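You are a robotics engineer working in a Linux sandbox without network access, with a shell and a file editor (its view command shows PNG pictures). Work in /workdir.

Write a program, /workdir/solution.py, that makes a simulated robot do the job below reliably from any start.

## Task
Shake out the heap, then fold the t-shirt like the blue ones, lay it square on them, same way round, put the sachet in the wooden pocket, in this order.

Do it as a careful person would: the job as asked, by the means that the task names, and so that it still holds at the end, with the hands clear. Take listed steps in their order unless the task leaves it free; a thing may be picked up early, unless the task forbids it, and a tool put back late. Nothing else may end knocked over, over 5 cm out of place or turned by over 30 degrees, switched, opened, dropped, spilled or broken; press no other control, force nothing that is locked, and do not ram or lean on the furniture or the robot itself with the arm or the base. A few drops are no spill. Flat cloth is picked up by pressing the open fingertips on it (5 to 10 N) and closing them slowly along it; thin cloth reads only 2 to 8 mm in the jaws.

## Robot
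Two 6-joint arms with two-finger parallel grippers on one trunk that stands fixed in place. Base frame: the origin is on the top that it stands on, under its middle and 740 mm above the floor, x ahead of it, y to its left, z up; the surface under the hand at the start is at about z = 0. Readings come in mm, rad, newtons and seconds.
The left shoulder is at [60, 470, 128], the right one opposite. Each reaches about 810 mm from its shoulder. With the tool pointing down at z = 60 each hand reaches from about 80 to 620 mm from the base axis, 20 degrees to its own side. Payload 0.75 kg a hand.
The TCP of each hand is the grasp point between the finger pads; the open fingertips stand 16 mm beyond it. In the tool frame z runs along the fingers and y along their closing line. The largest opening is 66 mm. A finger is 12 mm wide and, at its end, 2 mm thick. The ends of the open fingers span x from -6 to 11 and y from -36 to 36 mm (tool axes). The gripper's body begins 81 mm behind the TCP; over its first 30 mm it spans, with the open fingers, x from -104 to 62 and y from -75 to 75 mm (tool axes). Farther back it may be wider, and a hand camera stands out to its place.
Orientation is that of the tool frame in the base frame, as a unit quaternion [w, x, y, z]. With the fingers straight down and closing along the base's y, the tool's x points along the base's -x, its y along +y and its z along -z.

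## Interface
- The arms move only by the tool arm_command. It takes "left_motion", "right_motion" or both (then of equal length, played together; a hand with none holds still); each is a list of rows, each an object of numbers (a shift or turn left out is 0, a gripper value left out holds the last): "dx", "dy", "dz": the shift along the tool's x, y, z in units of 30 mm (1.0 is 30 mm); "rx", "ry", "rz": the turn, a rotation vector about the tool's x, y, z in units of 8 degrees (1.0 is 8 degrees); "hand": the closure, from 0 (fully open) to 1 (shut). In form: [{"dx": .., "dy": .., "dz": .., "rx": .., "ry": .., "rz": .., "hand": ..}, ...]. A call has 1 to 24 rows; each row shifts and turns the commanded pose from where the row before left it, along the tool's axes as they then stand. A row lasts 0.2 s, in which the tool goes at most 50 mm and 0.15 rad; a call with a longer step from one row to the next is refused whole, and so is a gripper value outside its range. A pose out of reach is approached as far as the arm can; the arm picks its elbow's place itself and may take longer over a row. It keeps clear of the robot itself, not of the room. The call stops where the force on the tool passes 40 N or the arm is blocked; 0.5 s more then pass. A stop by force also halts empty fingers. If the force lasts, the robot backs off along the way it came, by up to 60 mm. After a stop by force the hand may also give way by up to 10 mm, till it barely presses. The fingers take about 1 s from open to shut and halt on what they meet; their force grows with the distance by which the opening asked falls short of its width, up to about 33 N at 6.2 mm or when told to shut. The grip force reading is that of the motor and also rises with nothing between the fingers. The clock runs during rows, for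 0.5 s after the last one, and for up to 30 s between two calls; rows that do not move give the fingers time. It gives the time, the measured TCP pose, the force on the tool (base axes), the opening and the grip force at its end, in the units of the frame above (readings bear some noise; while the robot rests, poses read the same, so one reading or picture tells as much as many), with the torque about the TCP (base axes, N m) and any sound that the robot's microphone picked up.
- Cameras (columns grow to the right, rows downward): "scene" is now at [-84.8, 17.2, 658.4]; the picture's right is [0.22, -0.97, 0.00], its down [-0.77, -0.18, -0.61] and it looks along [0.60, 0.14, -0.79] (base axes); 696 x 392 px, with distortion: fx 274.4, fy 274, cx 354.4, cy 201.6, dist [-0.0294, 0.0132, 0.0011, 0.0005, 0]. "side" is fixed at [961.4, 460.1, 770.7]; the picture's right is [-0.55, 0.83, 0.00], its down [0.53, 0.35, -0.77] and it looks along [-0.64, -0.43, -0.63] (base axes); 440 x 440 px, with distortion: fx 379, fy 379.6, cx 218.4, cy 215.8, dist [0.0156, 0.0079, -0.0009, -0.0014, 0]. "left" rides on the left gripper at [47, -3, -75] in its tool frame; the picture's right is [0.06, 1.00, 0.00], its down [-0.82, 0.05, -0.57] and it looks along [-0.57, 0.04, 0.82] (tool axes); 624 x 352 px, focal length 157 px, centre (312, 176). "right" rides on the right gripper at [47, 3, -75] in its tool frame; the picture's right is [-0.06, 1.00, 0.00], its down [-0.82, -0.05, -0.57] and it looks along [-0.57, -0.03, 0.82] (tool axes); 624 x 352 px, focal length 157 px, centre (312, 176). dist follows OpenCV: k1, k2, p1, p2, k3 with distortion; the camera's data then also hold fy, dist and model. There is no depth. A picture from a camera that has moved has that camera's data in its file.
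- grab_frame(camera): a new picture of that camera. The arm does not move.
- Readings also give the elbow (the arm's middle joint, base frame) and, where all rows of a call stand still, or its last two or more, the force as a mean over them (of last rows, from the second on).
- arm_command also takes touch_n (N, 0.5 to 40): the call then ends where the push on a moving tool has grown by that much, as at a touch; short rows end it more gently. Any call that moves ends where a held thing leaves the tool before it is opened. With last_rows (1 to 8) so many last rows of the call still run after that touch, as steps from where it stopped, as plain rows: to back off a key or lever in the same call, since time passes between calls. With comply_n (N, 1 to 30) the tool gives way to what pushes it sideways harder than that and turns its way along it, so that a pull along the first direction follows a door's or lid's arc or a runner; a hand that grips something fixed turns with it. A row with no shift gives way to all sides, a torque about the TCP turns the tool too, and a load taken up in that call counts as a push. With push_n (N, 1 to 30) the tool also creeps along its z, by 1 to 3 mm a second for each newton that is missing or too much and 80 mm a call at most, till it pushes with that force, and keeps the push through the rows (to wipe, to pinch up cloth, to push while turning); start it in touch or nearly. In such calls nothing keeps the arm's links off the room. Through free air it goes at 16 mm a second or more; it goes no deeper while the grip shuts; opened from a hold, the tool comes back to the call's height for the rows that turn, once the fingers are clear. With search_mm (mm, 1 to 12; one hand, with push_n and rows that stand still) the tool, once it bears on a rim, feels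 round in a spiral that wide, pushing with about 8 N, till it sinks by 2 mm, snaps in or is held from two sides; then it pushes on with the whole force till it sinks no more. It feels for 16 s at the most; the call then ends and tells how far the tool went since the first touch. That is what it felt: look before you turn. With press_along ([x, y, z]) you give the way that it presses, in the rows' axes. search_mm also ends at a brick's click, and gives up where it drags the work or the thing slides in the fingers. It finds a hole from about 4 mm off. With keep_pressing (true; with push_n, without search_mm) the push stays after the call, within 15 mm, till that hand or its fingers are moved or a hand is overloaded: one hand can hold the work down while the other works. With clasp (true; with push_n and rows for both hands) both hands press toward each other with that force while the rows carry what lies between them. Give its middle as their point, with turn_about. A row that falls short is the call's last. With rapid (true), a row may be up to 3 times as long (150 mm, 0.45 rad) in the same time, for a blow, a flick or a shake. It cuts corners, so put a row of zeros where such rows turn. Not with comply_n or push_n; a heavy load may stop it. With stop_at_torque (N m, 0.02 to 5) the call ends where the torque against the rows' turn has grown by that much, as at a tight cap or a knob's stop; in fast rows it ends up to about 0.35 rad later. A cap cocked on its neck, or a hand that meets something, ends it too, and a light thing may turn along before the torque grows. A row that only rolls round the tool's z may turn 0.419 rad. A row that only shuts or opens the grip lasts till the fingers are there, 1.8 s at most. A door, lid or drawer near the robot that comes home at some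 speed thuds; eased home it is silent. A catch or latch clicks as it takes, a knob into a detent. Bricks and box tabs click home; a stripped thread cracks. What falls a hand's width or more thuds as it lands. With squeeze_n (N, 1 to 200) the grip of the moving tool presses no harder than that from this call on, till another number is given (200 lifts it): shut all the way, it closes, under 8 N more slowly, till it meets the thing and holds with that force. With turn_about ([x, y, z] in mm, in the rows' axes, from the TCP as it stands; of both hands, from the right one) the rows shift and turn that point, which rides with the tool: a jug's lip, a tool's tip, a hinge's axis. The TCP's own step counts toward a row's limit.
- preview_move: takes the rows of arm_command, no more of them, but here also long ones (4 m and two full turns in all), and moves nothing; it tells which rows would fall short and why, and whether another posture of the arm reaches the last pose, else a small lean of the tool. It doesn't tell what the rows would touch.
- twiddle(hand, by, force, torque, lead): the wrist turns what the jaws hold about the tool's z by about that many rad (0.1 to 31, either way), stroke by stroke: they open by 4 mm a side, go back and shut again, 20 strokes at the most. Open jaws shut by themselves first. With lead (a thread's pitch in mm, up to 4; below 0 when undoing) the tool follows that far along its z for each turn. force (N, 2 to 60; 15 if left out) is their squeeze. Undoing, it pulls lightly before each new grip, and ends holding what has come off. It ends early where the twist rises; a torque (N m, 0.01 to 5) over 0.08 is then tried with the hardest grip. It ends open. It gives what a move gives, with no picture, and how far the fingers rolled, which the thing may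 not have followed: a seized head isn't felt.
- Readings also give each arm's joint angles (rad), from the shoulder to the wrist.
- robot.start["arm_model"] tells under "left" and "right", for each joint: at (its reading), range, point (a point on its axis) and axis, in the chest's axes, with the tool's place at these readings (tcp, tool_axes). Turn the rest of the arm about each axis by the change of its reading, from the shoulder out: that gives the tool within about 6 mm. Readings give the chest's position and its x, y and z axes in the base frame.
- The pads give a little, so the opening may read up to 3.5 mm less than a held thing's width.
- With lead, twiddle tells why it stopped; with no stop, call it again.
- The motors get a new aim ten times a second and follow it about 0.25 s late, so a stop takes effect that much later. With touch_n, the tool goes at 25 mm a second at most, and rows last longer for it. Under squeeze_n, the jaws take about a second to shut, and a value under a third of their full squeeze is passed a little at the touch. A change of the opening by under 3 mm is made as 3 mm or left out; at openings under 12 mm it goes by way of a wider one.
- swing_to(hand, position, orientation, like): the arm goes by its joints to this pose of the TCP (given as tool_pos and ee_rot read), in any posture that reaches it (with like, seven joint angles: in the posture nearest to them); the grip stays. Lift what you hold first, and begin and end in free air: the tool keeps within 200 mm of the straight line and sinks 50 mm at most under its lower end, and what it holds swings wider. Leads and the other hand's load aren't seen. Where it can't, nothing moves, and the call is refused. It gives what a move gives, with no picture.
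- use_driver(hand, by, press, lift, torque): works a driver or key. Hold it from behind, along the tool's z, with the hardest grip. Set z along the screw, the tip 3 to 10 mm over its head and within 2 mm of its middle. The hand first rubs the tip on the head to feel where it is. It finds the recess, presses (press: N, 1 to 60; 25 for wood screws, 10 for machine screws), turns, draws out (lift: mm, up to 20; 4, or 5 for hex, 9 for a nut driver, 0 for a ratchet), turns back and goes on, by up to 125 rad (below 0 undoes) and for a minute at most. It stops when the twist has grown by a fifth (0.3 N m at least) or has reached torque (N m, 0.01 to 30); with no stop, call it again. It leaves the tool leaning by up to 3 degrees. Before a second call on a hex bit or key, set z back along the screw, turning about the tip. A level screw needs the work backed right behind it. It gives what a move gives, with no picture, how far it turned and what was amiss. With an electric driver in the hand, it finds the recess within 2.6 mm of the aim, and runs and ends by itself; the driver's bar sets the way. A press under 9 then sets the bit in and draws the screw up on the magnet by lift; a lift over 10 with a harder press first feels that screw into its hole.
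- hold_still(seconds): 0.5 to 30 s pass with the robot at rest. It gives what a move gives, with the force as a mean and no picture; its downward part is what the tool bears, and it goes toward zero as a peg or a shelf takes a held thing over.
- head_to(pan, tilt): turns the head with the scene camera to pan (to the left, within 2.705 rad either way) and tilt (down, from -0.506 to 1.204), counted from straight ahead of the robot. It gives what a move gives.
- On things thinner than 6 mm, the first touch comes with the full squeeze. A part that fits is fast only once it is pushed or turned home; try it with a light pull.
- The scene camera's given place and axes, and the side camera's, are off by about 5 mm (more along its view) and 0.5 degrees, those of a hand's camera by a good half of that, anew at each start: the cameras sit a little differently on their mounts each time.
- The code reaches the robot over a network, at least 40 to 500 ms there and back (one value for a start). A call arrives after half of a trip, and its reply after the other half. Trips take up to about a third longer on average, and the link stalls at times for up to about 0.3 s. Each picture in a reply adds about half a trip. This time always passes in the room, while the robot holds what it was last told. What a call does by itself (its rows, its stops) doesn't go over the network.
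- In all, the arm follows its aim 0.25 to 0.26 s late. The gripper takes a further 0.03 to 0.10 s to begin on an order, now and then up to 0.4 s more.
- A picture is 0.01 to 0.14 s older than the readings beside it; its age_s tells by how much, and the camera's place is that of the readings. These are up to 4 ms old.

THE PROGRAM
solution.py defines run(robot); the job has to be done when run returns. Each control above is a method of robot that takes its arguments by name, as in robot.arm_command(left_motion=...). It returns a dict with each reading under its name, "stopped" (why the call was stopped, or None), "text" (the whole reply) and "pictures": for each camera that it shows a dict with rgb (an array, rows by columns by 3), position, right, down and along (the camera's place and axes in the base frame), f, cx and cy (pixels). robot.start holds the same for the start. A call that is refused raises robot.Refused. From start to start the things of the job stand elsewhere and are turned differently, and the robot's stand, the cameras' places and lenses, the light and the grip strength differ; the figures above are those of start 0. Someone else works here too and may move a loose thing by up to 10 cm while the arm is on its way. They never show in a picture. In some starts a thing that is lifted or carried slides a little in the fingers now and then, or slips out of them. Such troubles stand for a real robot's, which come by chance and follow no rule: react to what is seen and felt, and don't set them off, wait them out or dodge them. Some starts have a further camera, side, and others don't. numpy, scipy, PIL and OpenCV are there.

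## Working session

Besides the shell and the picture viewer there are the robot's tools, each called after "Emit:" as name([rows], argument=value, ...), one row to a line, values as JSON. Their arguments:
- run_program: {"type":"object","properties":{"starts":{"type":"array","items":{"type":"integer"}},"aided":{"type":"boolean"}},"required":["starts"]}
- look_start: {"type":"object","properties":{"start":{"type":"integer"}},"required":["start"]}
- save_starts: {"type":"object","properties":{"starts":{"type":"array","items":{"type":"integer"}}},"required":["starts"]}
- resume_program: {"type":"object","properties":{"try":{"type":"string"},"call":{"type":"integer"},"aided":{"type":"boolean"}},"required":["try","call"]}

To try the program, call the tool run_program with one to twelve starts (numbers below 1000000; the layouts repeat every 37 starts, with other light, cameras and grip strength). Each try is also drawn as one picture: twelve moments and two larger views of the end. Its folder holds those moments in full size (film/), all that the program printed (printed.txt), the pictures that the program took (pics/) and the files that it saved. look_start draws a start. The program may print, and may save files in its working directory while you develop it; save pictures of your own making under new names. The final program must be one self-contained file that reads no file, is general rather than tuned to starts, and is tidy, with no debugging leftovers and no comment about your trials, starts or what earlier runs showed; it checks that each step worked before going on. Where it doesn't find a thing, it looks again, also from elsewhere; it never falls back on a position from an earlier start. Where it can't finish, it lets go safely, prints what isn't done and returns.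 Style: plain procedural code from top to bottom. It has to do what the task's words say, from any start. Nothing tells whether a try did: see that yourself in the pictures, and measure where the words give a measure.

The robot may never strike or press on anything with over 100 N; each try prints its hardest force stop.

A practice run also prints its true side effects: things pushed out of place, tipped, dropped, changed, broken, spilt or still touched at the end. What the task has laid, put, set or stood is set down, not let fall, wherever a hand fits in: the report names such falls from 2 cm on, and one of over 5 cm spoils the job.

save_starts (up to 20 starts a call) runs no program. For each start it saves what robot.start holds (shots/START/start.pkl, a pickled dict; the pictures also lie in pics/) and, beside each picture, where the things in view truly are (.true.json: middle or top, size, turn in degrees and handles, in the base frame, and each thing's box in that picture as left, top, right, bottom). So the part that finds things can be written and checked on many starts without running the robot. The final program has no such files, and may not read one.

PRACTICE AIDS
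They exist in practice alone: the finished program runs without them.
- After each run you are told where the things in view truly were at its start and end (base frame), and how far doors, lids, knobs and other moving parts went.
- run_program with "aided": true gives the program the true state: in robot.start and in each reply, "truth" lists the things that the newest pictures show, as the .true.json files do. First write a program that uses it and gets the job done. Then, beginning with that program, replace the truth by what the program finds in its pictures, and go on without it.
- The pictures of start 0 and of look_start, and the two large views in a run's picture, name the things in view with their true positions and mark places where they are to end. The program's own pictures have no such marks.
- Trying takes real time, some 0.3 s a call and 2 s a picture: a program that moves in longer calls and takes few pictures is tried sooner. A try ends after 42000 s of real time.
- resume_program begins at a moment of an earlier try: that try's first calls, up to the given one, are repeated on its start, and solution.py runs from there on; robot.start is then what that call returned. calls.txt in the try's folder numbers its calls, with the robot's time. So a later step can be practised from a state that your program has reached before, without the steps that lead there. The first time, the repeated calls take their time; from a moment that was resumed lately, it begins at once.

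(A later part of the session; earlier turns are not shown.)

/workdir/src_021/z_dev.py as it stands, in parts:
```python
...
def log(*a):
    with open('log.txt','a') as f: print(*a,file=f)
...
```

```bash
cd /workdir; cut -c1-420 runs/023_start3/log.txt | head -70;  N=4 H=400 python3 dev/rs.py runs/023_start3
```

```text
layout 12 None
   match left [-12.  -8.] miss 0.029
   edge left 2.0
   match right [-22. -14.] miss 0.032
   edge right 0.0
   lag {'left': array([ 2.9,  2.1, -3.8]), 'right': array([ 4.5,  1.5, -0. ])} F {'left': np.float64(1.5), 'right': np.float64(0.2)}
[down] t=146.0
    l tip=[373.1  -2.5  12.8] err=[ 4.2 -0.3  5.1] F=[2.4, -2.4, 2.4] w=29.7 g=0.1
    r tip=[365.4 -94.3  16.5] err=[6.3 3.5 6.4] F=[0.8, 0.4, 3.0] w=29.4 g=0.1
[down] t=147.0
    l tip=[373.4  -4.3   8.4] err=[ 4.5 -2.2 12.6] F=[0.9, -1.1, 4.5] w=29.8 g=0.4
    r tip=[365.5 -93.7  10.1] err=[6.4 4.2 8.7] F=[2.3, 1.3, 5.4] w=29.5 g=0.4
[down] t=148.0
    l tip=[374.2  -6.8   6.3] err=[ 5.3 -4.7 20.4] F=[0.3, 0.1, 10.4] w=30.1 g=1.2
    r tip=[366.  -92.6   8.6] err=[ 6.9  5.3 13.2] F=[0.7, -1.1, 11.0] w=29.7 g=1.3
[pinch] t=150.1
    l tip=[366.1  -8.4   6.1] err=[13.6 -5.8 22.2] F=[8.3, -5.2, 15.0] w=0.0 g=20.5
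    r tip=[357.1 -92.9   6.9] err=[12.9  5.3 13.6] F=[9.1, 3.4, 11.7] w=2.3 g=26.8
   MISSED ['left']
   match left [-16. -12.] miss 0.037
   edge left 0.0
   lag {'left': array([ 2. , -0.8,  9. ])} F {'left': np.float64(2.7)}
[down] t=154.2
    l tip=[363.4  -5.5   9.2] err=[ 3.1 -2.2 13.4] F=[0.5, -0.7, 6.9] w=28.1 g=0.2
[pinch] t=156.2
    l tip=[356.3  -8.2   8. ] err=[11.8 -4.4 17.3] F=[7.6, -5.4, 12.5] w=0.0 g=20.4
   MISSED ['left']
   match left [-18. -12.] miss 0.073
   edge left 2.0
   lag {'left': array([ 3.5, -0.1,  9.1])} F {'left': np.float64(2.8)}
[down] t=160.4
    l tip=[363.5  -4.8   6.5] err=[ 3.6 -0.9 10. ] F=[1.7, -1.7, 3.3] w=39.0 g=0.2
[down] t=161.4
    l tip=[364.4  -6.5   4.7] err=[ 4.6 -2.5 19.7] F=[-0.9, 4.5, 13.7] w=38.3 g=0.0
[pinch] t=163.4
    l tip=[355.3 -11.1   5.7] err=[14.8 -6.7 25. ] F=[9.3, -5.6, 16.2] w=4.2 g=27.4
   half [113.  91.] frame [279.8 -40.2   1.6] grips {'left': array([85., 44.]), 'right': array([ 91., -44.])}
   lag {'left': array([  1.,   1., -17.]), 'right': array([  6.,   3., -11.])} w [3.9, 2.0] T 3.0
   lag {'left': array([  3.,  -3., -18.]), 'right': array([  3.,   0., -16.])} w [3.9, 2.0] T 0.2
      truth {'centre': [224.0, -52.0, 183.0], 'corners': [[178.0, 62.0, 122.0], [172.0, -126.0, 109.0], [261.0, -143.0, 73.0], [244.0, 34.0, 71.0]], 'top_z': 288.0, 'own_corners': [[228.0, -107.0, 65.0], [235.0, -23.0, 77.0], [236.0, -53.0, 121.0], [226.0, -111.0, 240.0]], 'lies_open': 0.11, 'neck': [195.0, -32.0, 79.0]}
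   hang pile [363.6 198.2  -8.4] goal [352.5 186.4  -8.4]
   lag {'left': array([ 2., -4., -1.]), 'right': array([-1., -3., -4.])} w [3.9, 2.0] T -3.1
      truth {'centre': [206.0, 213.0, 194.0], 'corners': [[156.0, 133.0, 140.0], [230.0, 121.0, 82.0], [242.0, 299.0, 86.0], [173.0, 335.0, 138.0]], 'top_z': 301.0, 'own_corners': [[201.0, 155.0, 74.0], [222.0, 247.0, 89.0], [218.0, 213.0, 134.0], [199.0, 151.0, 248.0]], 'lies_open': 0.11, 'neck': [179.0, 241.0, 91.0]}
   lag {'left': array([-4.,  1.,  3.]), 'right': array([ 0.,  1., -1.])} w [3.9, 2.0] T -3.4
   lag {'left': array([-5., -1.,  4.]), 'right': array([-0.,  0., -2.])} w [3.9, 2.0] T -6.4
[set] t=175.2
    l tip=[445.3 212.8  65.3] err=[-5.1 -0.7  3.9] F=[-6.1, 3.4, 0.4] w=3.9 g=27.0
    r tip=[431.7 132.9  63.2] err=[-0.1  0.4 -1.6] F=[-7.6, -9.5, -0.3] w=2.0 g=26.9
      truth {'centre': [350.0, 195.0, 62.0], 'corners': [[230.0, 109.0, 38.0], [424.0, 101.0, 63.0], [451.0, 247.0, 56.0], [316.0, 336.0, 59.0]], 'top_z': 89.0, 'own_corners': [[225.0, 151.0, 47.0], [261.0, 256.0, 58.0], [291.0, 206.0, 62.0], [381.0, 116.0, 59.0]], 'lies_open': 0.28, 'neck': [251.0, 240.0, 55.0]}
== 180.1 on pile: near far left left right right [ 31. -20.  27. -19.  11. -10.]
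      truth {'centre': [349.0, 195.0, 62.0], 'corners': [[230.0, 109.0, 37.0], [422.0, 97.0, 63.0], [462.0, 237.0, 68.0], [315.0, 336.0, 53.0]], 'top_z': 89.0, 'own_corners': [[225.0, 151.0, 46.0], [260.0, 256.0, 58.0], [290.0, 207.0, 61.0], [380.0, 116.0, 60.0]], 'lies_open': 0.29, 'neck': [251.0, 240.0, 55.0]}
       [{'centre': [458.0, -435.0, 11.0], 'yaw': 1.0, 'tilt': 0}, {'top': [193.0, 220.0, 8.0], 'yaw': 81.0}, {'centre': [368.0, 190.0, 39.0], 'yaw': 82.0, 'tilt': 0}, {'centre': [367.0, 202.0, 18.0], 'yaw': 81.0, 'tilt': 0}]
end 180.1
```

View /workdir/view/m.png

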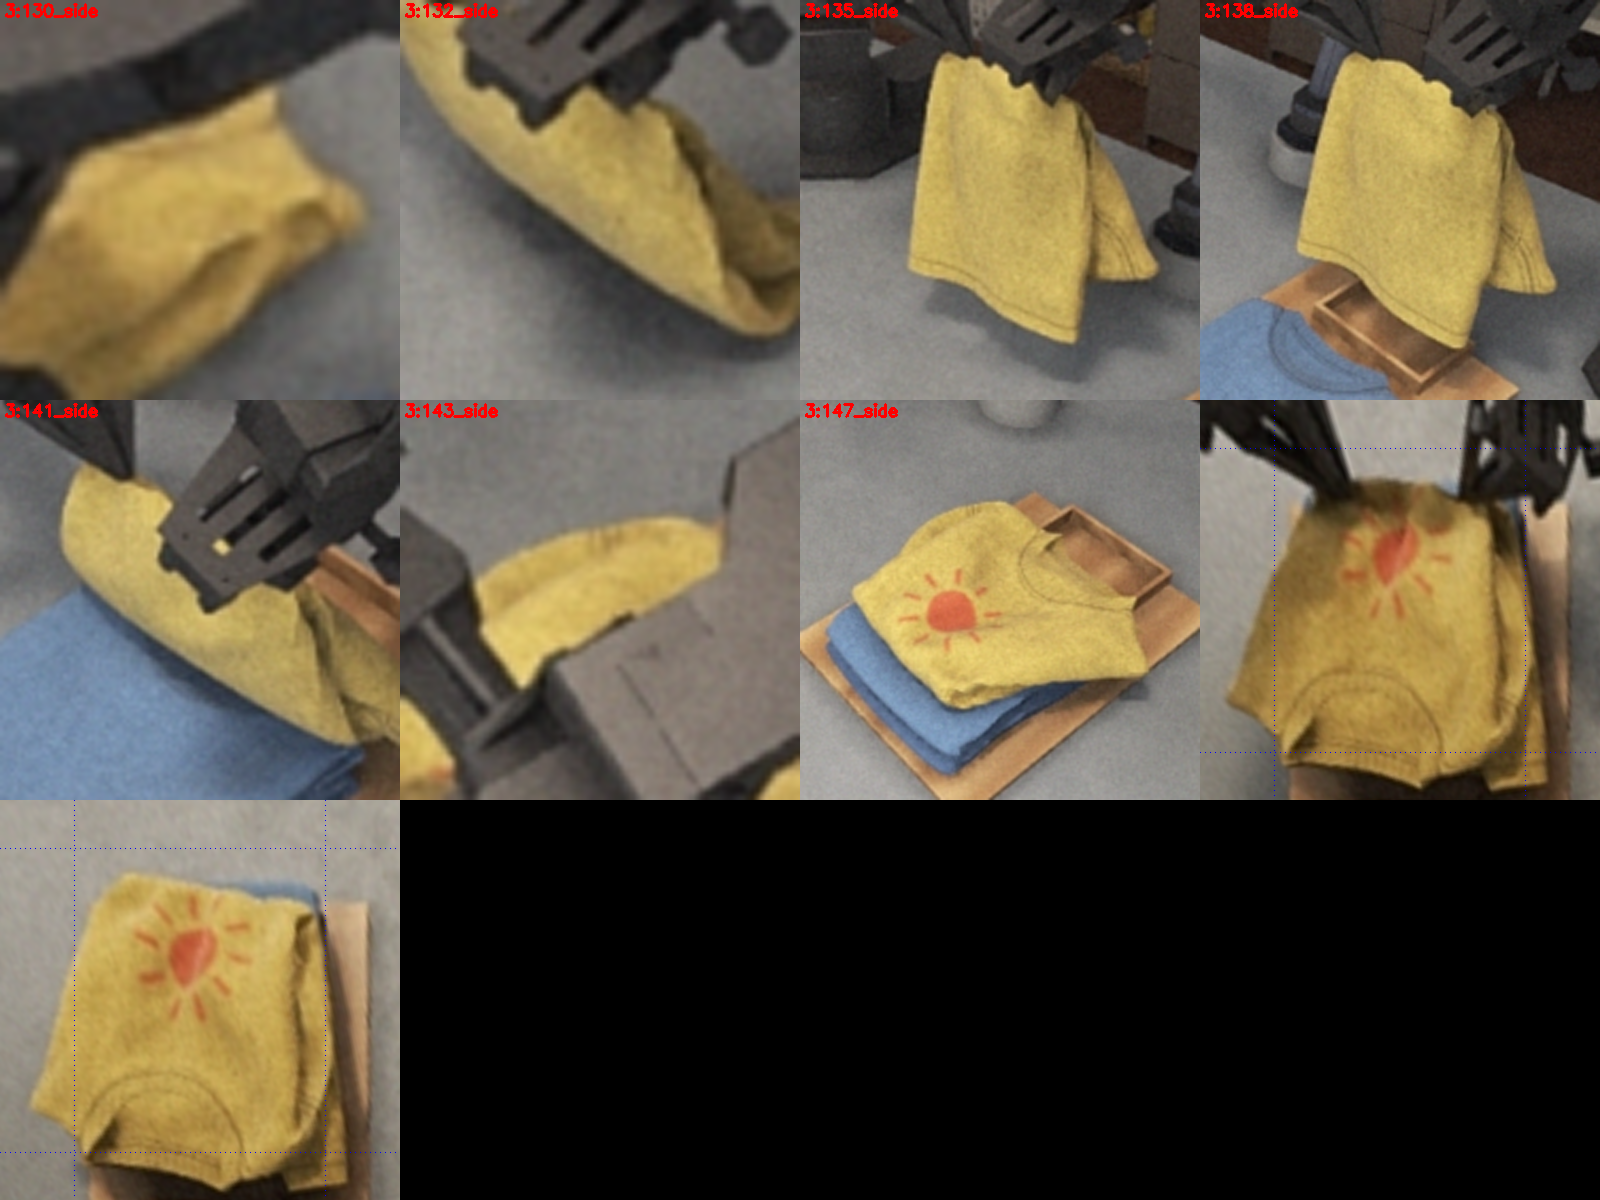

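```bash
cd /workdir && for s in 1 3 4 5 6 9 13 15 17 24 29 31; do python3 - $s <<'E'
import sys,re,numpy as np
L=open(f'/workdir/runs/021_start{sys.argv[1]}/log.txt').read().splitlines()
def tr(key,k=0):
    i=[i for i,x in enumerate(L) if x.startswith('==') and key in x][k]; return eval(L[i+1].split('truth')[1])
for key in(' strip ',' packet '):
    t=tr(key,-1 if sys.argv[1]=='31' else 0); f=lambda a:' '.join('(%d,%d,%d)'%tuple(p) for p in a)
    print(sys.argv[1].rjust(2),key,'hem/sleeves',f(t['own_corners']),'neck',f([t['neck']]),'| box',f(t['corners']),t['top_z'])
E
done; grep -h -A3 '^\[landed' runs/021_start{3,6,24}/log.txt | cut -c1-120; grep -h -B3 -A3 -E "hem \[" runs/021_start{3,6,24}/log.txt | cut -c1-150
```

```text
 1  strip  hem/sleeves (151,-73,15) (160,-10,6) (454,-109,18) (455,-30,19) neck (555,-92,2) | box (124,-121,6) (529,-174,14) (557,-14,7) (147,47,11) 37.0
 1  packet  hem/sleeves (196,-85,9) (208,-20,5) (324,-29,13) (324,-116,10) neck (183,-36,5) | box (170,-132,12) (354,-167,11) (389,9,27) (211,52,15) 47.0
 3  strip  hem/sleeves (137,-66,15) (143,-34,14) (434,-79,7) (431,-3,17) neck (545,-41,2) | box (124,21,14) (124,-121,12) (555,-96,2) (528,40,19) 44.0
 3  packet  hem/sleeves (191,-62,14) (198,-28,9) (284,-63,22) (350,-103,17) neck (175,-56,13) | box (183,44,3) (181,-128,10) (373,-126,28) (374,35,20) 43.0
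 4  strip  hem/sleeves (152,-77,6) (163,-15,6) (452,-98,12) (462,7,18) neck (565,-39,2) | box (139,35,4) (143,-135,11) (552,-125,9) (577,15,3) 32.0
 4  packet  hem/sleeves (194,-67,7) (218,6,5) (311,-67,27) (323,-107,15) neck (193,-23,8) | box (186,-126,2) (386,-136,17) (400,39,14) (195,64,7) 43.0
 5  strip  hem/sleeves (142,-87,11) (145,-26,10) (448,-92,14) (431,-24,22) neck (547,-34,2) | box (121,26,13) (128,-142,5) (532,-133,6) (559,22,2) 43.0
 5  packet  hem/sleeves (204,-77,9) (194,-18,8) (312,-38,11) (311,-124,13) neck (177,-40,7) | box (182,41,3) (184,-135,11) (382,-145,16) (378,32,19) 47.0
 6  strip  hem/sleeves (90,-93,4) (103,-24,10) (394,-114,14) (407,-37,17) neck (504,-62,2) | box (74,-133,9) (489,-142,6) (515,-10,3) (82,37,9) 40.0
 6  packet  hem/sleeves (153,-83,3) (169,-11,5) (246,-70,13) (267,-101,19) neck (135,-30,3) | box (137,-123,6) (330,-148,18) (350,27,22) (150,52,3) 46.0
 9  strip  hem/sleeves (130,-42,16) (138,5,5) (438,-86,9) (452,13,26) neck (541,-34,2) | box (114,-100,9) (523,-131,11) (537,45,3) (125,66,10) 28.0
 9  packet  hem/sleeves (190,-62,14) (197,-10,5) (297,-59,12) (335,-144,10) neck (187,-24,10) | box (178,-119,8) (375,-136,18) (383,52,18) (184,55,7) 43.0
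13  strip  hem/sleeves (139,-63,16) (152,-4,6) (442,-70,11) (432,-3,20) neck (553,-47,2) | box (131,25,17) (127,-118,9) (542,-127,4) (554,33,5) 45.0
13  packet  hem/sleeves (186,-71,10) (205,-4,6) (321,-44,20) (328,-75,11) neck (193,-32,6) | box (174,-124,12) (375,-136,14) (388,35,15) (190,44,7) 43.0
15  strip  hem/sleeves (139,-70,4) (136,-16,11) (428,-79,7) (446,3,32) neck (545,-47,2) | box (119,37,14) (123,-127,11) (527,-133,12) (557,8,2) 33.0
15  packet  hem/sleeves (189,-62,3) (191,-9,7) (284,-45,11) (265,-76,7) neck (179,-28,4) | box (171,-121,9) (361,-141,22) (375,41,24) (178,58,10) 38.0
17  strip  hem/sleeves (144,-108,7) (138,-18,17) (453,-96,7) (422,-52,13) neck (555,-54,2) | box (129,36,2) (126,-122,17) (561,-107,2) (537,30,13) 46.0
17  packet  hem/sleeves (187,-100,3) (187,-9,12) (249,-73,27) (317,-110,20) neck (163,-45,4) | box (177,43,2) (174,-135,2) (364,-139,18) (374,31,25) 49.0
24  strip  hem/sleeves (139,-89,14) (122,-21,7) (427,-110,14) (459,-39,18) neck (541,-57,2) | box (112,25,12) (115,-146,12) (525,-143,11) (553,-3,2) 36.0
24  packet  hem/sleeves (196,-89,14) (180,-17,6) (290,-92,17) (274,-138,9) neck (163,-57,3) | box (170,35,2) (172,-150,7) (364,-157,12) (367,29,22) 46.0
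29  strip  hem/sleeves (152,-62,6) (135,-21,7) (432,-85,14) (426,-54,35) neck (546,-56,2) | box (128,-109,14) (524,-154,6) (562,-4,2) (128,32,10) 41.0
29  packet  hem/sleeves (202,-67,6) (192,-25,6) (312,-27,7) (279,-138,16) neck (163,-30,2) | box (159,-130,23) (356,-149,14) (375,25,14) (189,52,7) 46.0
31  strip  hem/sleeves (127,-88,6) (125,-28,16) (419,-67,17) (427,-8,26) neck (536,-43,2) | box (112,36,4) (114,-140,13) (521,-128,11) (523,39,17) 41.0
31  packet  hem/sleeves (180,-107,6) (182,-39,14) (246,-1,14) (289,-93,13) neck (153,-76,2) | box (155,19,26) (170,-163,9) (367,-157,20) (352,38,17) 46.0
[landed] t=118.9
    l tip=[190.4   8.9  22.4] err=[ 3.7 -1.4  8.4] F=[-0.3, 0.3, 2.6] w=2.8 g=27.3
    r tip=[ 198.9 -114.5   18.1] err=[5.4 2.9 4.1] F=[0.9, 1.1, 3.4] w=2.4 g=27.1
== 127.5 packet [224. 223.] [ 42. 267.]
--
[landed] t=127.9
    l tip=[157.9  20.6  20.5] err=[ 4.  -3.4  6.5] F=[1.2, -0.7, 2.4] w=2.1 g=33.1
    r tip=[ 150.3 -106.1   20.2] err=[3.1 0.4 6.2] F=[1.4, -1.6, 1.2] w=2.1 g=33.1
== 132.2 packet [210. 228.] [ 48. 278.]
--
[landed] t=115.6
    l tip=[183.3   9.8  20.9] err=[ 3.8 -1.5  6.9] F=[0.8, 0.2, 1.9] w=3.4 g=27.2
    r tip=[ 189.3 -124.4   19.3] err=[4.4 2.2 5.3] F=[1.4, 0.5, 1.9] w=2.8 g=26.4
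== 123.7 packet [218. 222.] [ 38. 265.]
[pinch] t=111.6
    l tip=[515.8  13.5   5. ] err=[11.9  2.2 14.4] F=[9.4, -3.2, 11.8] w=2.9 g=26.6
    r tip=[ 526.7 -100.3    1.3] err=[16.5 -1.8 18.5] F=[9.6, 1.6, 13.7] w=2.8 g=27.0
   hem [-6.  1.] drag [65.  0.] {'left': array([389.68268554,  57.79488502]), 'right': array([391.11683019, -60.46787576])} 65.1313803902641
   hem now [51.  4.]
[landed] t=118.9
    l tip=[190.4   8.9  22.4] err=[ 3.7 -1.4  8.4] F=[-0.3, 0.3, 2.6] w=2.8 g=27.3
--
[pinch] t=119.6
    l tip=[496.9 -18.2   9.3] err=[15.8  0.1 26.5] F=[4.6, -0.7, 16.4] w=2.4 g=33.0
    r tip=[ 481.7 -128.6    5.2] err=[10.9 -0.5 13.4] F=[6.0, 0.8, 11.0] w=2.4 g=32.7
   hem [-8.  3.] drag [70.  0.] {'left': array([405.65413409,  58.9741389 ]), 'right': array([395.80964602, -59.64743695])} 65.31078792128753
   hem now [58. 18.]
[landed] t=127.9
    l tip=[157.9  20.6  20.5] err=[ 4.  -3.4  6.5] F=[1.2, -0.7, 2.4] w=2.1 g=33.1
--
[pinch] t=108.2
    l tip=[528.1  -2.6   6. ] err=[17.   1.2 27.5] F=[7.0, -0.5, 15.6] w=3.4 g=26.7
    r tip=[ 514.4 -123.5    5.2] err=[14.2 -2.9 14.2] F=[6.0, -1.0, 12.8] w=3.1 g=26.9
   hem [-5.  5.] drag [62.  0.] {'left': array([401.60083304,  61.0809728 ]), 'right': array([383.71866531, -61.79798493])} 67.43947886505879
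   hem now [50.  6.]
[landed] t=115.6
    l tip=[183.3   9.8  20.9] err=[ 3.8 -1.5  6.9] F=[0.8, 0.2, 1.9] w=3.4 g=27.2
```

```bash
cd /workdir && wc -l src/*.py && cat build.sh && cat src/a_head.py
```

```text
  327 src/a_head.py
  408 src/b_vision.py
  702 src/c_steps.py
   13 src/x_exp.py
   46 src/z_dev.py
    2 src/z_var.py
 1498 total
#!/bin/bash
# build.sh dev|final [extra files]
cd /workdir/src
if [ "$1" = final ]; then cat a_head.py b_vision.py c_steps.py | grep -v '  #dev$' > /workdir/solution.py
else shift; cat a_head.py b_vision.py c_steps.py z_dev.py z_var.py "$@" > /workdir/solution.py; fi
python3 -m py_compile /workdir/solution.py && wc -l /workdir/solution.py && date
"""Shake out a t-shirt, fold it, lay it on its pile and put the sachet in the wooden pocket.

Both hands spread the heap, take the shirt by its hem, shake it and lay it out front down. They fold in its sides and
fold the hem onto the shoulders. Only one arm reaches the pile, so the board under it is slid nearer while both hands
turn the folded shirt over onto the pile, and is then slid back. The sachet comes last.

Lengths are in mm and headings in degrees. A frame is (x, y, heading) on the table; in it, u runs along the heading
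and v to its left. A hand's place is that of its fingertips. A step that fails raises RuntimeError with the reason.
"""
from contextlib import suppress

import cv2
import numpy as np
from numpy.linalg import norm
from scipy import ndimage, optimize
from scipy.spatial.transform import Rotation

HANDS = ('left', 'right')
SIDE = {'left': 1, 'right': -1}
SHOULDER = {'left': np.array([60., 470., 128.]), 'right': np.array([60., -470., 128.])}
UPPER_ARM, FOREARM, WRIST_TO_TIP, TCP_TO_TIP = 305.9, 300., 216., 16.
FULL_OPENING = 66.
FAST = 95.                                  # mm a row, in free air

SHIRT_WIDTH = 316.
PILE = np.array([229., 189.])
PILE_TOP = 50.
BOARD = np.array([340., 230.])
BOARD_TOP, POCKET_FLOOR = 6., 8.
BOARD_MIDDLE, PILE_MIDDLE = 129., 177.      # how far these lie beyond the middle of the pocket

HEM_GRIP = 15., 18., 72.                    # grips on corners: how far in from the end and the side, and how slanting
SHOULDER_GRIP = 31., 19., 40.
SHOULDER_PITCH, SHOULDER_ARC, SHOULDER_LAND = 7., 160., 14.
FOLD_BITE, FOLD_SPAN, FOLD_PITCH, FOLD_FOLLOW, FOLD_THICK, FOLD_TILTS = 28., 52., 8., 0.35, 2., (20, 38)
LAY_HEIGHT, LAY_SWEEP = 14., 18.
WAIST_LINE, CUFF_LINE = 86., 79.
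CUFF = np.array([300., 232.])               # where a cuff is on the flat shirt, from the middle of the hem

CELL = 2.                                   # the grid on which the table is seen from above
ORIGIN = np.array([-100., -700.])
GRID = np.stack(np.meshgrid(np.arange(-100, 880, CELL), np.arange(-700, 700, CELL)), -1)

S = {}                                      # the robot, its newest readings, its orders and what it has learnt


# Geometry

def vec(*values):
    return np.array(values, float)


def unit(v):
    return v / max(norm(v), 1e-9)


def perp(v):
    return vec(-v[1], v[0])


def along(degrees):
    return vec(np.cos(np.radians(degrees)), np.sin(np.radians(degrees)))


def heading(v):
    return float(np.degrees(np.arctan2(v[1], v[0])))


def on_level(xy, z):
    xy = np.asarray(xy, float)[..., :2]
    return np.concatenate([xy, np.full(xy.shape[:-1] + (1,), float(z))], -1)


def place(points, frame):
    """Points given in a frame, on the table."""
    points = np.asarray(points, float)
    return frame[:2] + points[..., :1] * along(frame[2]) + points[..., 1:2] * perp(along(frame[2]))


def to_frame(points, frame):
    return (points[..., :2] - frame[:2]) @ np.column_stack([along(frame[2]), perp(along(frame[2]))])


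def spot(frame, hand, u, v):
    """The point u along a frame and v out to this hand's side of it."""
    return place((u, v * SIDE[hand]), frame)


def outward(frame, hand):
    return perp(along(frame[2])) * SIDE[hand]


def rotation(vector):
    return Rotation.from_rotvec(vector).as_matrix()


def turn_from(a, b):
    return Rotation.from_matrix(a.T @ b).as_rotvec()


def blend(a, b, share):
    return a @ rotation(share * turn_from(a, b))


def tipped(R, toward, degrees):
    """The orientation R with its fingers swung toward a heading."""
    return rotation(on_level(perp(along(toward)), 0) * -np.radians(degrees)) @ R


def facing(head, tilt=0.):
    """A hand whose fingers close across that heading and lean that far toward it."""
    return tipped(np.column_stack([on_level(-along(head), 0), on_level(perp(along(head)), 0), (0, 0, -1)]), head, tilt)


# What the arms reach

def bearing(hand, p):
    return heading(p[:2] - SHOULDER[hand][:2])


def distance(hand, p):
    return norm(p[..., :2] - SHOULDER[hand][:2], axis=-1)


def joints(hand, p, R):
    """The joint angles with the elbow up, or None if the arm is too short."""
    wrist = p - WRIST_TO_TIP * R[:, 2] - SHOULDER[hand]
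    bend = (wrist @ wrist - UPPER_ARM ** 2 - FOREARM ** 2) / (2 * UPPER_ARM * FOREARM)
    if abs(bend) > 1:
        return None
    pan, elbow = np.arctan2(wrist[1], wrist[0]), np.arccos(bend)
    lean = np.arctan2(norm(wrist[:2]), wrist[2]) - np.arctan2(FOREARM * np.sin(elbow), UPPER_ARM + FOREARM * bend)
    M = (rotation((0, 0, pan)) @ rotation((0, lean + elbow, 0))).T @ R
    return vec(pan, lean - 0.197, elbow + 0.197, np.arctan2(M[1, 2], M[0, 2]), np.arccos(np.clip(M[2, 2], -1, 1)),
               np.arctan2(M[2, 1], -M[2, 0]))


def reaches(hand, p, R):
    q = joints(hand, p, R)
    return q is not None and (q[1:] > (-1.7, 0.72, -2.8, 0.15, -2.95)).all() \
        and (q[1:] < (1.17, 2.9, 2.8, 2.12, 2.95)).all()


def leaning(hand, points, head, wish=0, pitch=(0, 0), most=56):
    """A hand with that heading, tilted as nearly as wished as lets it reach all the points."""
    for tilt in sorted(range(0, most + 1, 2), key=lambda tilt: max(tilt - wish, 3 * (wish - tilt))):
        R = tipped(facing(head, tilt), *pitch)
        if all(reaches(hand, p, R) for p in points):
            break
    else: log('   no reach', hand, np.round(points))  #dev
    return R


def laying(hand, frame, yaw, tilt, pitch):
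    """A hand that holds a near corner of cloth which lies along the frame."""
    return tipped(facing(frame[2] - (90 + yaw) * SIDE[hand], tilt), frame[2] - yaw * SIDE[hand], pitch)


def point(xy, z, R, closed=None, pace=None):
    """A waypoint; without a closure the fingers stay as they are."""
    return on_level(xy, z), R, closed, pace


def way(hand, xy, z, R, closed=None, pace=None):
    """A waypoint, tilted away from the shoulder or even drawn toward it if the arm needs that."""
    outwards = bearing(hand, xy)
    poses = ((on_level(xy[:2] - nearer * along(outwards), z), tipped(R, outwards, tilt))
             for nearer in range(0, 60, 6) for tilt in range(0, 80, 2))
    return *next((pose for pose in poses if reaches(hand, *pose)), (on_level(xy, z), R)), closed, pace


def aloft(hand, xy, z, tilt):
    """A waypoint with the hand pointing away from its shoulder."""
    return point(xy, z, leaning(hand, [on_level(xy, z)], bearing(hand, xy), tilt, most=88))


def raised(hand, z, pace=None):
    p, R = S['aim'][hand]
    return way(hand, p, max(p[2], z), R, None, pace)


def parked(hand, x=200, y=420):
    return point((x, y * SIDE[hand]), 265, facing(-25 * SIDE[hand], 20), None, FAST)


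# Moving

def measured(hand):
    w, x, y, z = S['reading'][hand + '_ee_rot']
    R = Rotation.from_quat([x, y, z, w]).as_matrix()
    return S['reading'][hand + '_tool_pos'] + TCP_TO_TIP * R[:, 2], R


def aim(hand):
    return S['aim'][hand][0]


def lag(hand):
    """Where the soft arm has got to, less where it was sent."""
    return measured(hand)[0] - aim(hand)


def force(hand):
    return vec(*S['reading'][hand + '_force'])


def opening(hand):
    return S['reading'][hand + '_gripper_width']


def holds(hand):
    return S['closed'][hand] == 1 and opening(hand) > 0.35


def closure(mm):
    return float(np.clip(1 - mm / FULL_OPENING, 0, 1))


def rows_for(hand, path):
    """The rows that lead a hand through a list of (place, orientation, closure), and whether they are rapid."""
    rows, rapid = [], False
    for p, R, closed in path:
        p0, R0 = S['aim'][hand]
        shift, turn = R0.T @ (p - p0 - TCP_TO_TIP * (R - R0)[:, 2]), turn_from(R0, R)
        rapid = rapid or norm(shift) > 49.5 or norm(turn) > 0.148
        values = *shift / 30, *np.degrees(turn) / 8, closed
        rows.append(dict(zip(('dx', 'dy', 'dz', 'rx', 'ry', 'rz', 'hand'), map(float, values))))
        S['aim'][hand], S['closed'][hand] = (p, R), closed
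    return rows, rapid


def play(paths):
    """Play the hands' paths together; gives the reason if they were cut short."""
    count = max(map(len, paths.values()))
    for first in range(0, count, 24):
        call = {}
        for hand, path in paths.items():
            call[hand + '_motion'], rapid = rows_for(hand, (path + path[-1:] * count)[first:min(first + 24, count)])
            if rapid:
                call['rapid'] = True
            if S['told'][hand] != S['squeeze']:
                call['squeeze_n'] = S['told'][hand] = S['squeeze']
        S['reading'] = S['robot'].arm_command(**call)
        short = [line for line in S['reading']['text'].splitlines() if 'out of reach' in line]
        if S['reading']['stopped'] or short:
            S['aim'].update({hand: measured(hand) for hand in paths})
            log('   STOPPED', S['reading']['time_s'], S['reading']['stopped'], short)  #dev
            return S['reading']['stopped'] or short[0]
    return None


def wrist_turn(hand, a, b):
    """The turn from waypoint a to b, the long way round where the short one passes the wrist's stop."""
    turn, qa, qb = turn_from(a[1], b[1]), joints(hand, *a[:2]), joints(hand, *b[:2])
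    if qa is not None and qb is not None and abs(turn[2]) > 1 and abs(qb[5] - qa[5] - turn[2]) > 4:
        return turn * (1 - 2 * np.pi / norm(turn))
    return turn


def route(ways, pace=45., spin=0.14):
    """Cut equally long lists of waypoints into rows, so that the hands pass them together."""
    now = {hand: (*S['aim'][hand], S['closed'][hand]) for hand in ways}
    paths = {hand: [] for hand in ways}
    for leg in zip(*ways.values()):
        step = min(goal[3] or pace for goal in leg)
        goals = {hand: (p, R, now[hand][2] if closed is None else closed) for hand, (p, R, closed, _) in zip(ways, leg)}
        [log('   unreachable?', h, np.round(g[0]), joints(h, *g[:2])) for h, g in goals.items() if not reaches(h, *g[:2])]  #dev
        turns = {hand: wrist_turn(hand, now[hand], goals[hand]) for hand in ways}
        count = int(np.ceil(max(1, *(norm(goals[hand][0] - now[hand][0]) / step for hand in ways),
                                *(norm(turn) / spin / max(1, step / 50) for turn in turns.values()))))
        for hand, (p, _, closed) in goals.items():
            p0, R0, _ = now[hand]
            paths[hand] += [(p0 + (p - p0) * k, R0 @ rotation(turns[hand] * k), closed)
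                            for k in np.arange(1, count + 1) / count]
        now = goals
    return paths


def insist(trouble):
    if trouble:
        raise RuntimeError(trouble)


def go(ways, pace=45., spin=0.14):
    insist(play(route(ways, pace, spin)))


def carry(ways, pace=45.):
    """Move hands that hold something, and check that they still do."""
    go(ways, pace)
    insist(not all(map(holds, ways)) and 'a hand lost what it held')


def set_fingers(hands, closed, rows=1):
    play({hand: [(*S['aim'][hand], k) for k in np.linspace(S['closed'][hand], closed, rows + 1)[1:]] for hand in hands})


def park(hands, *where):
    """Take open hands up and out of the picture."""
    for _ in range(3):
        if not play(route({hand: [raised(hand, 150, FAST), parked(hand, *where)] for hand in hands})):
            return


def let_go(hands, width=24, sweep=None, stay_near=False):
    """Open the fingers, draw them out of the cloth by sweep, and park."""
    first, ways = {}, {}
    for hand in hands:
        p, R = S['aim'][hand]
        first[hand] = [(p, R, closure(max(14, opening(hand) + 8) if sweep else width))]
        q = p[:2] + (sweep[hand] if sweep else 0)
        ways[hand] = [way(hand, q, p[2] + 8, R, closure(width), 14), way(hand, q, p[2] + 45, R, None, 30)]
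        if not stay_near:
            ways[hand] += [way(hand, q - 25 * along(bearing(hand, q)), max(125, p[2] + 60), R, None, FAST),
                           parked(hand)]
    if play({hand: first[hand] + rest for hand, rest in route(ways).items()}):
        park(hands)


def shake(times):
    paths = {}
    for hand in HANDS:
        p, R = S['aim'][hand]
        paths[hand] = ([(p - (0, 0, 80), R, 1.)] * 2 + [(p, R, 1.)] * 2) * times
    insist(play(paths))
```

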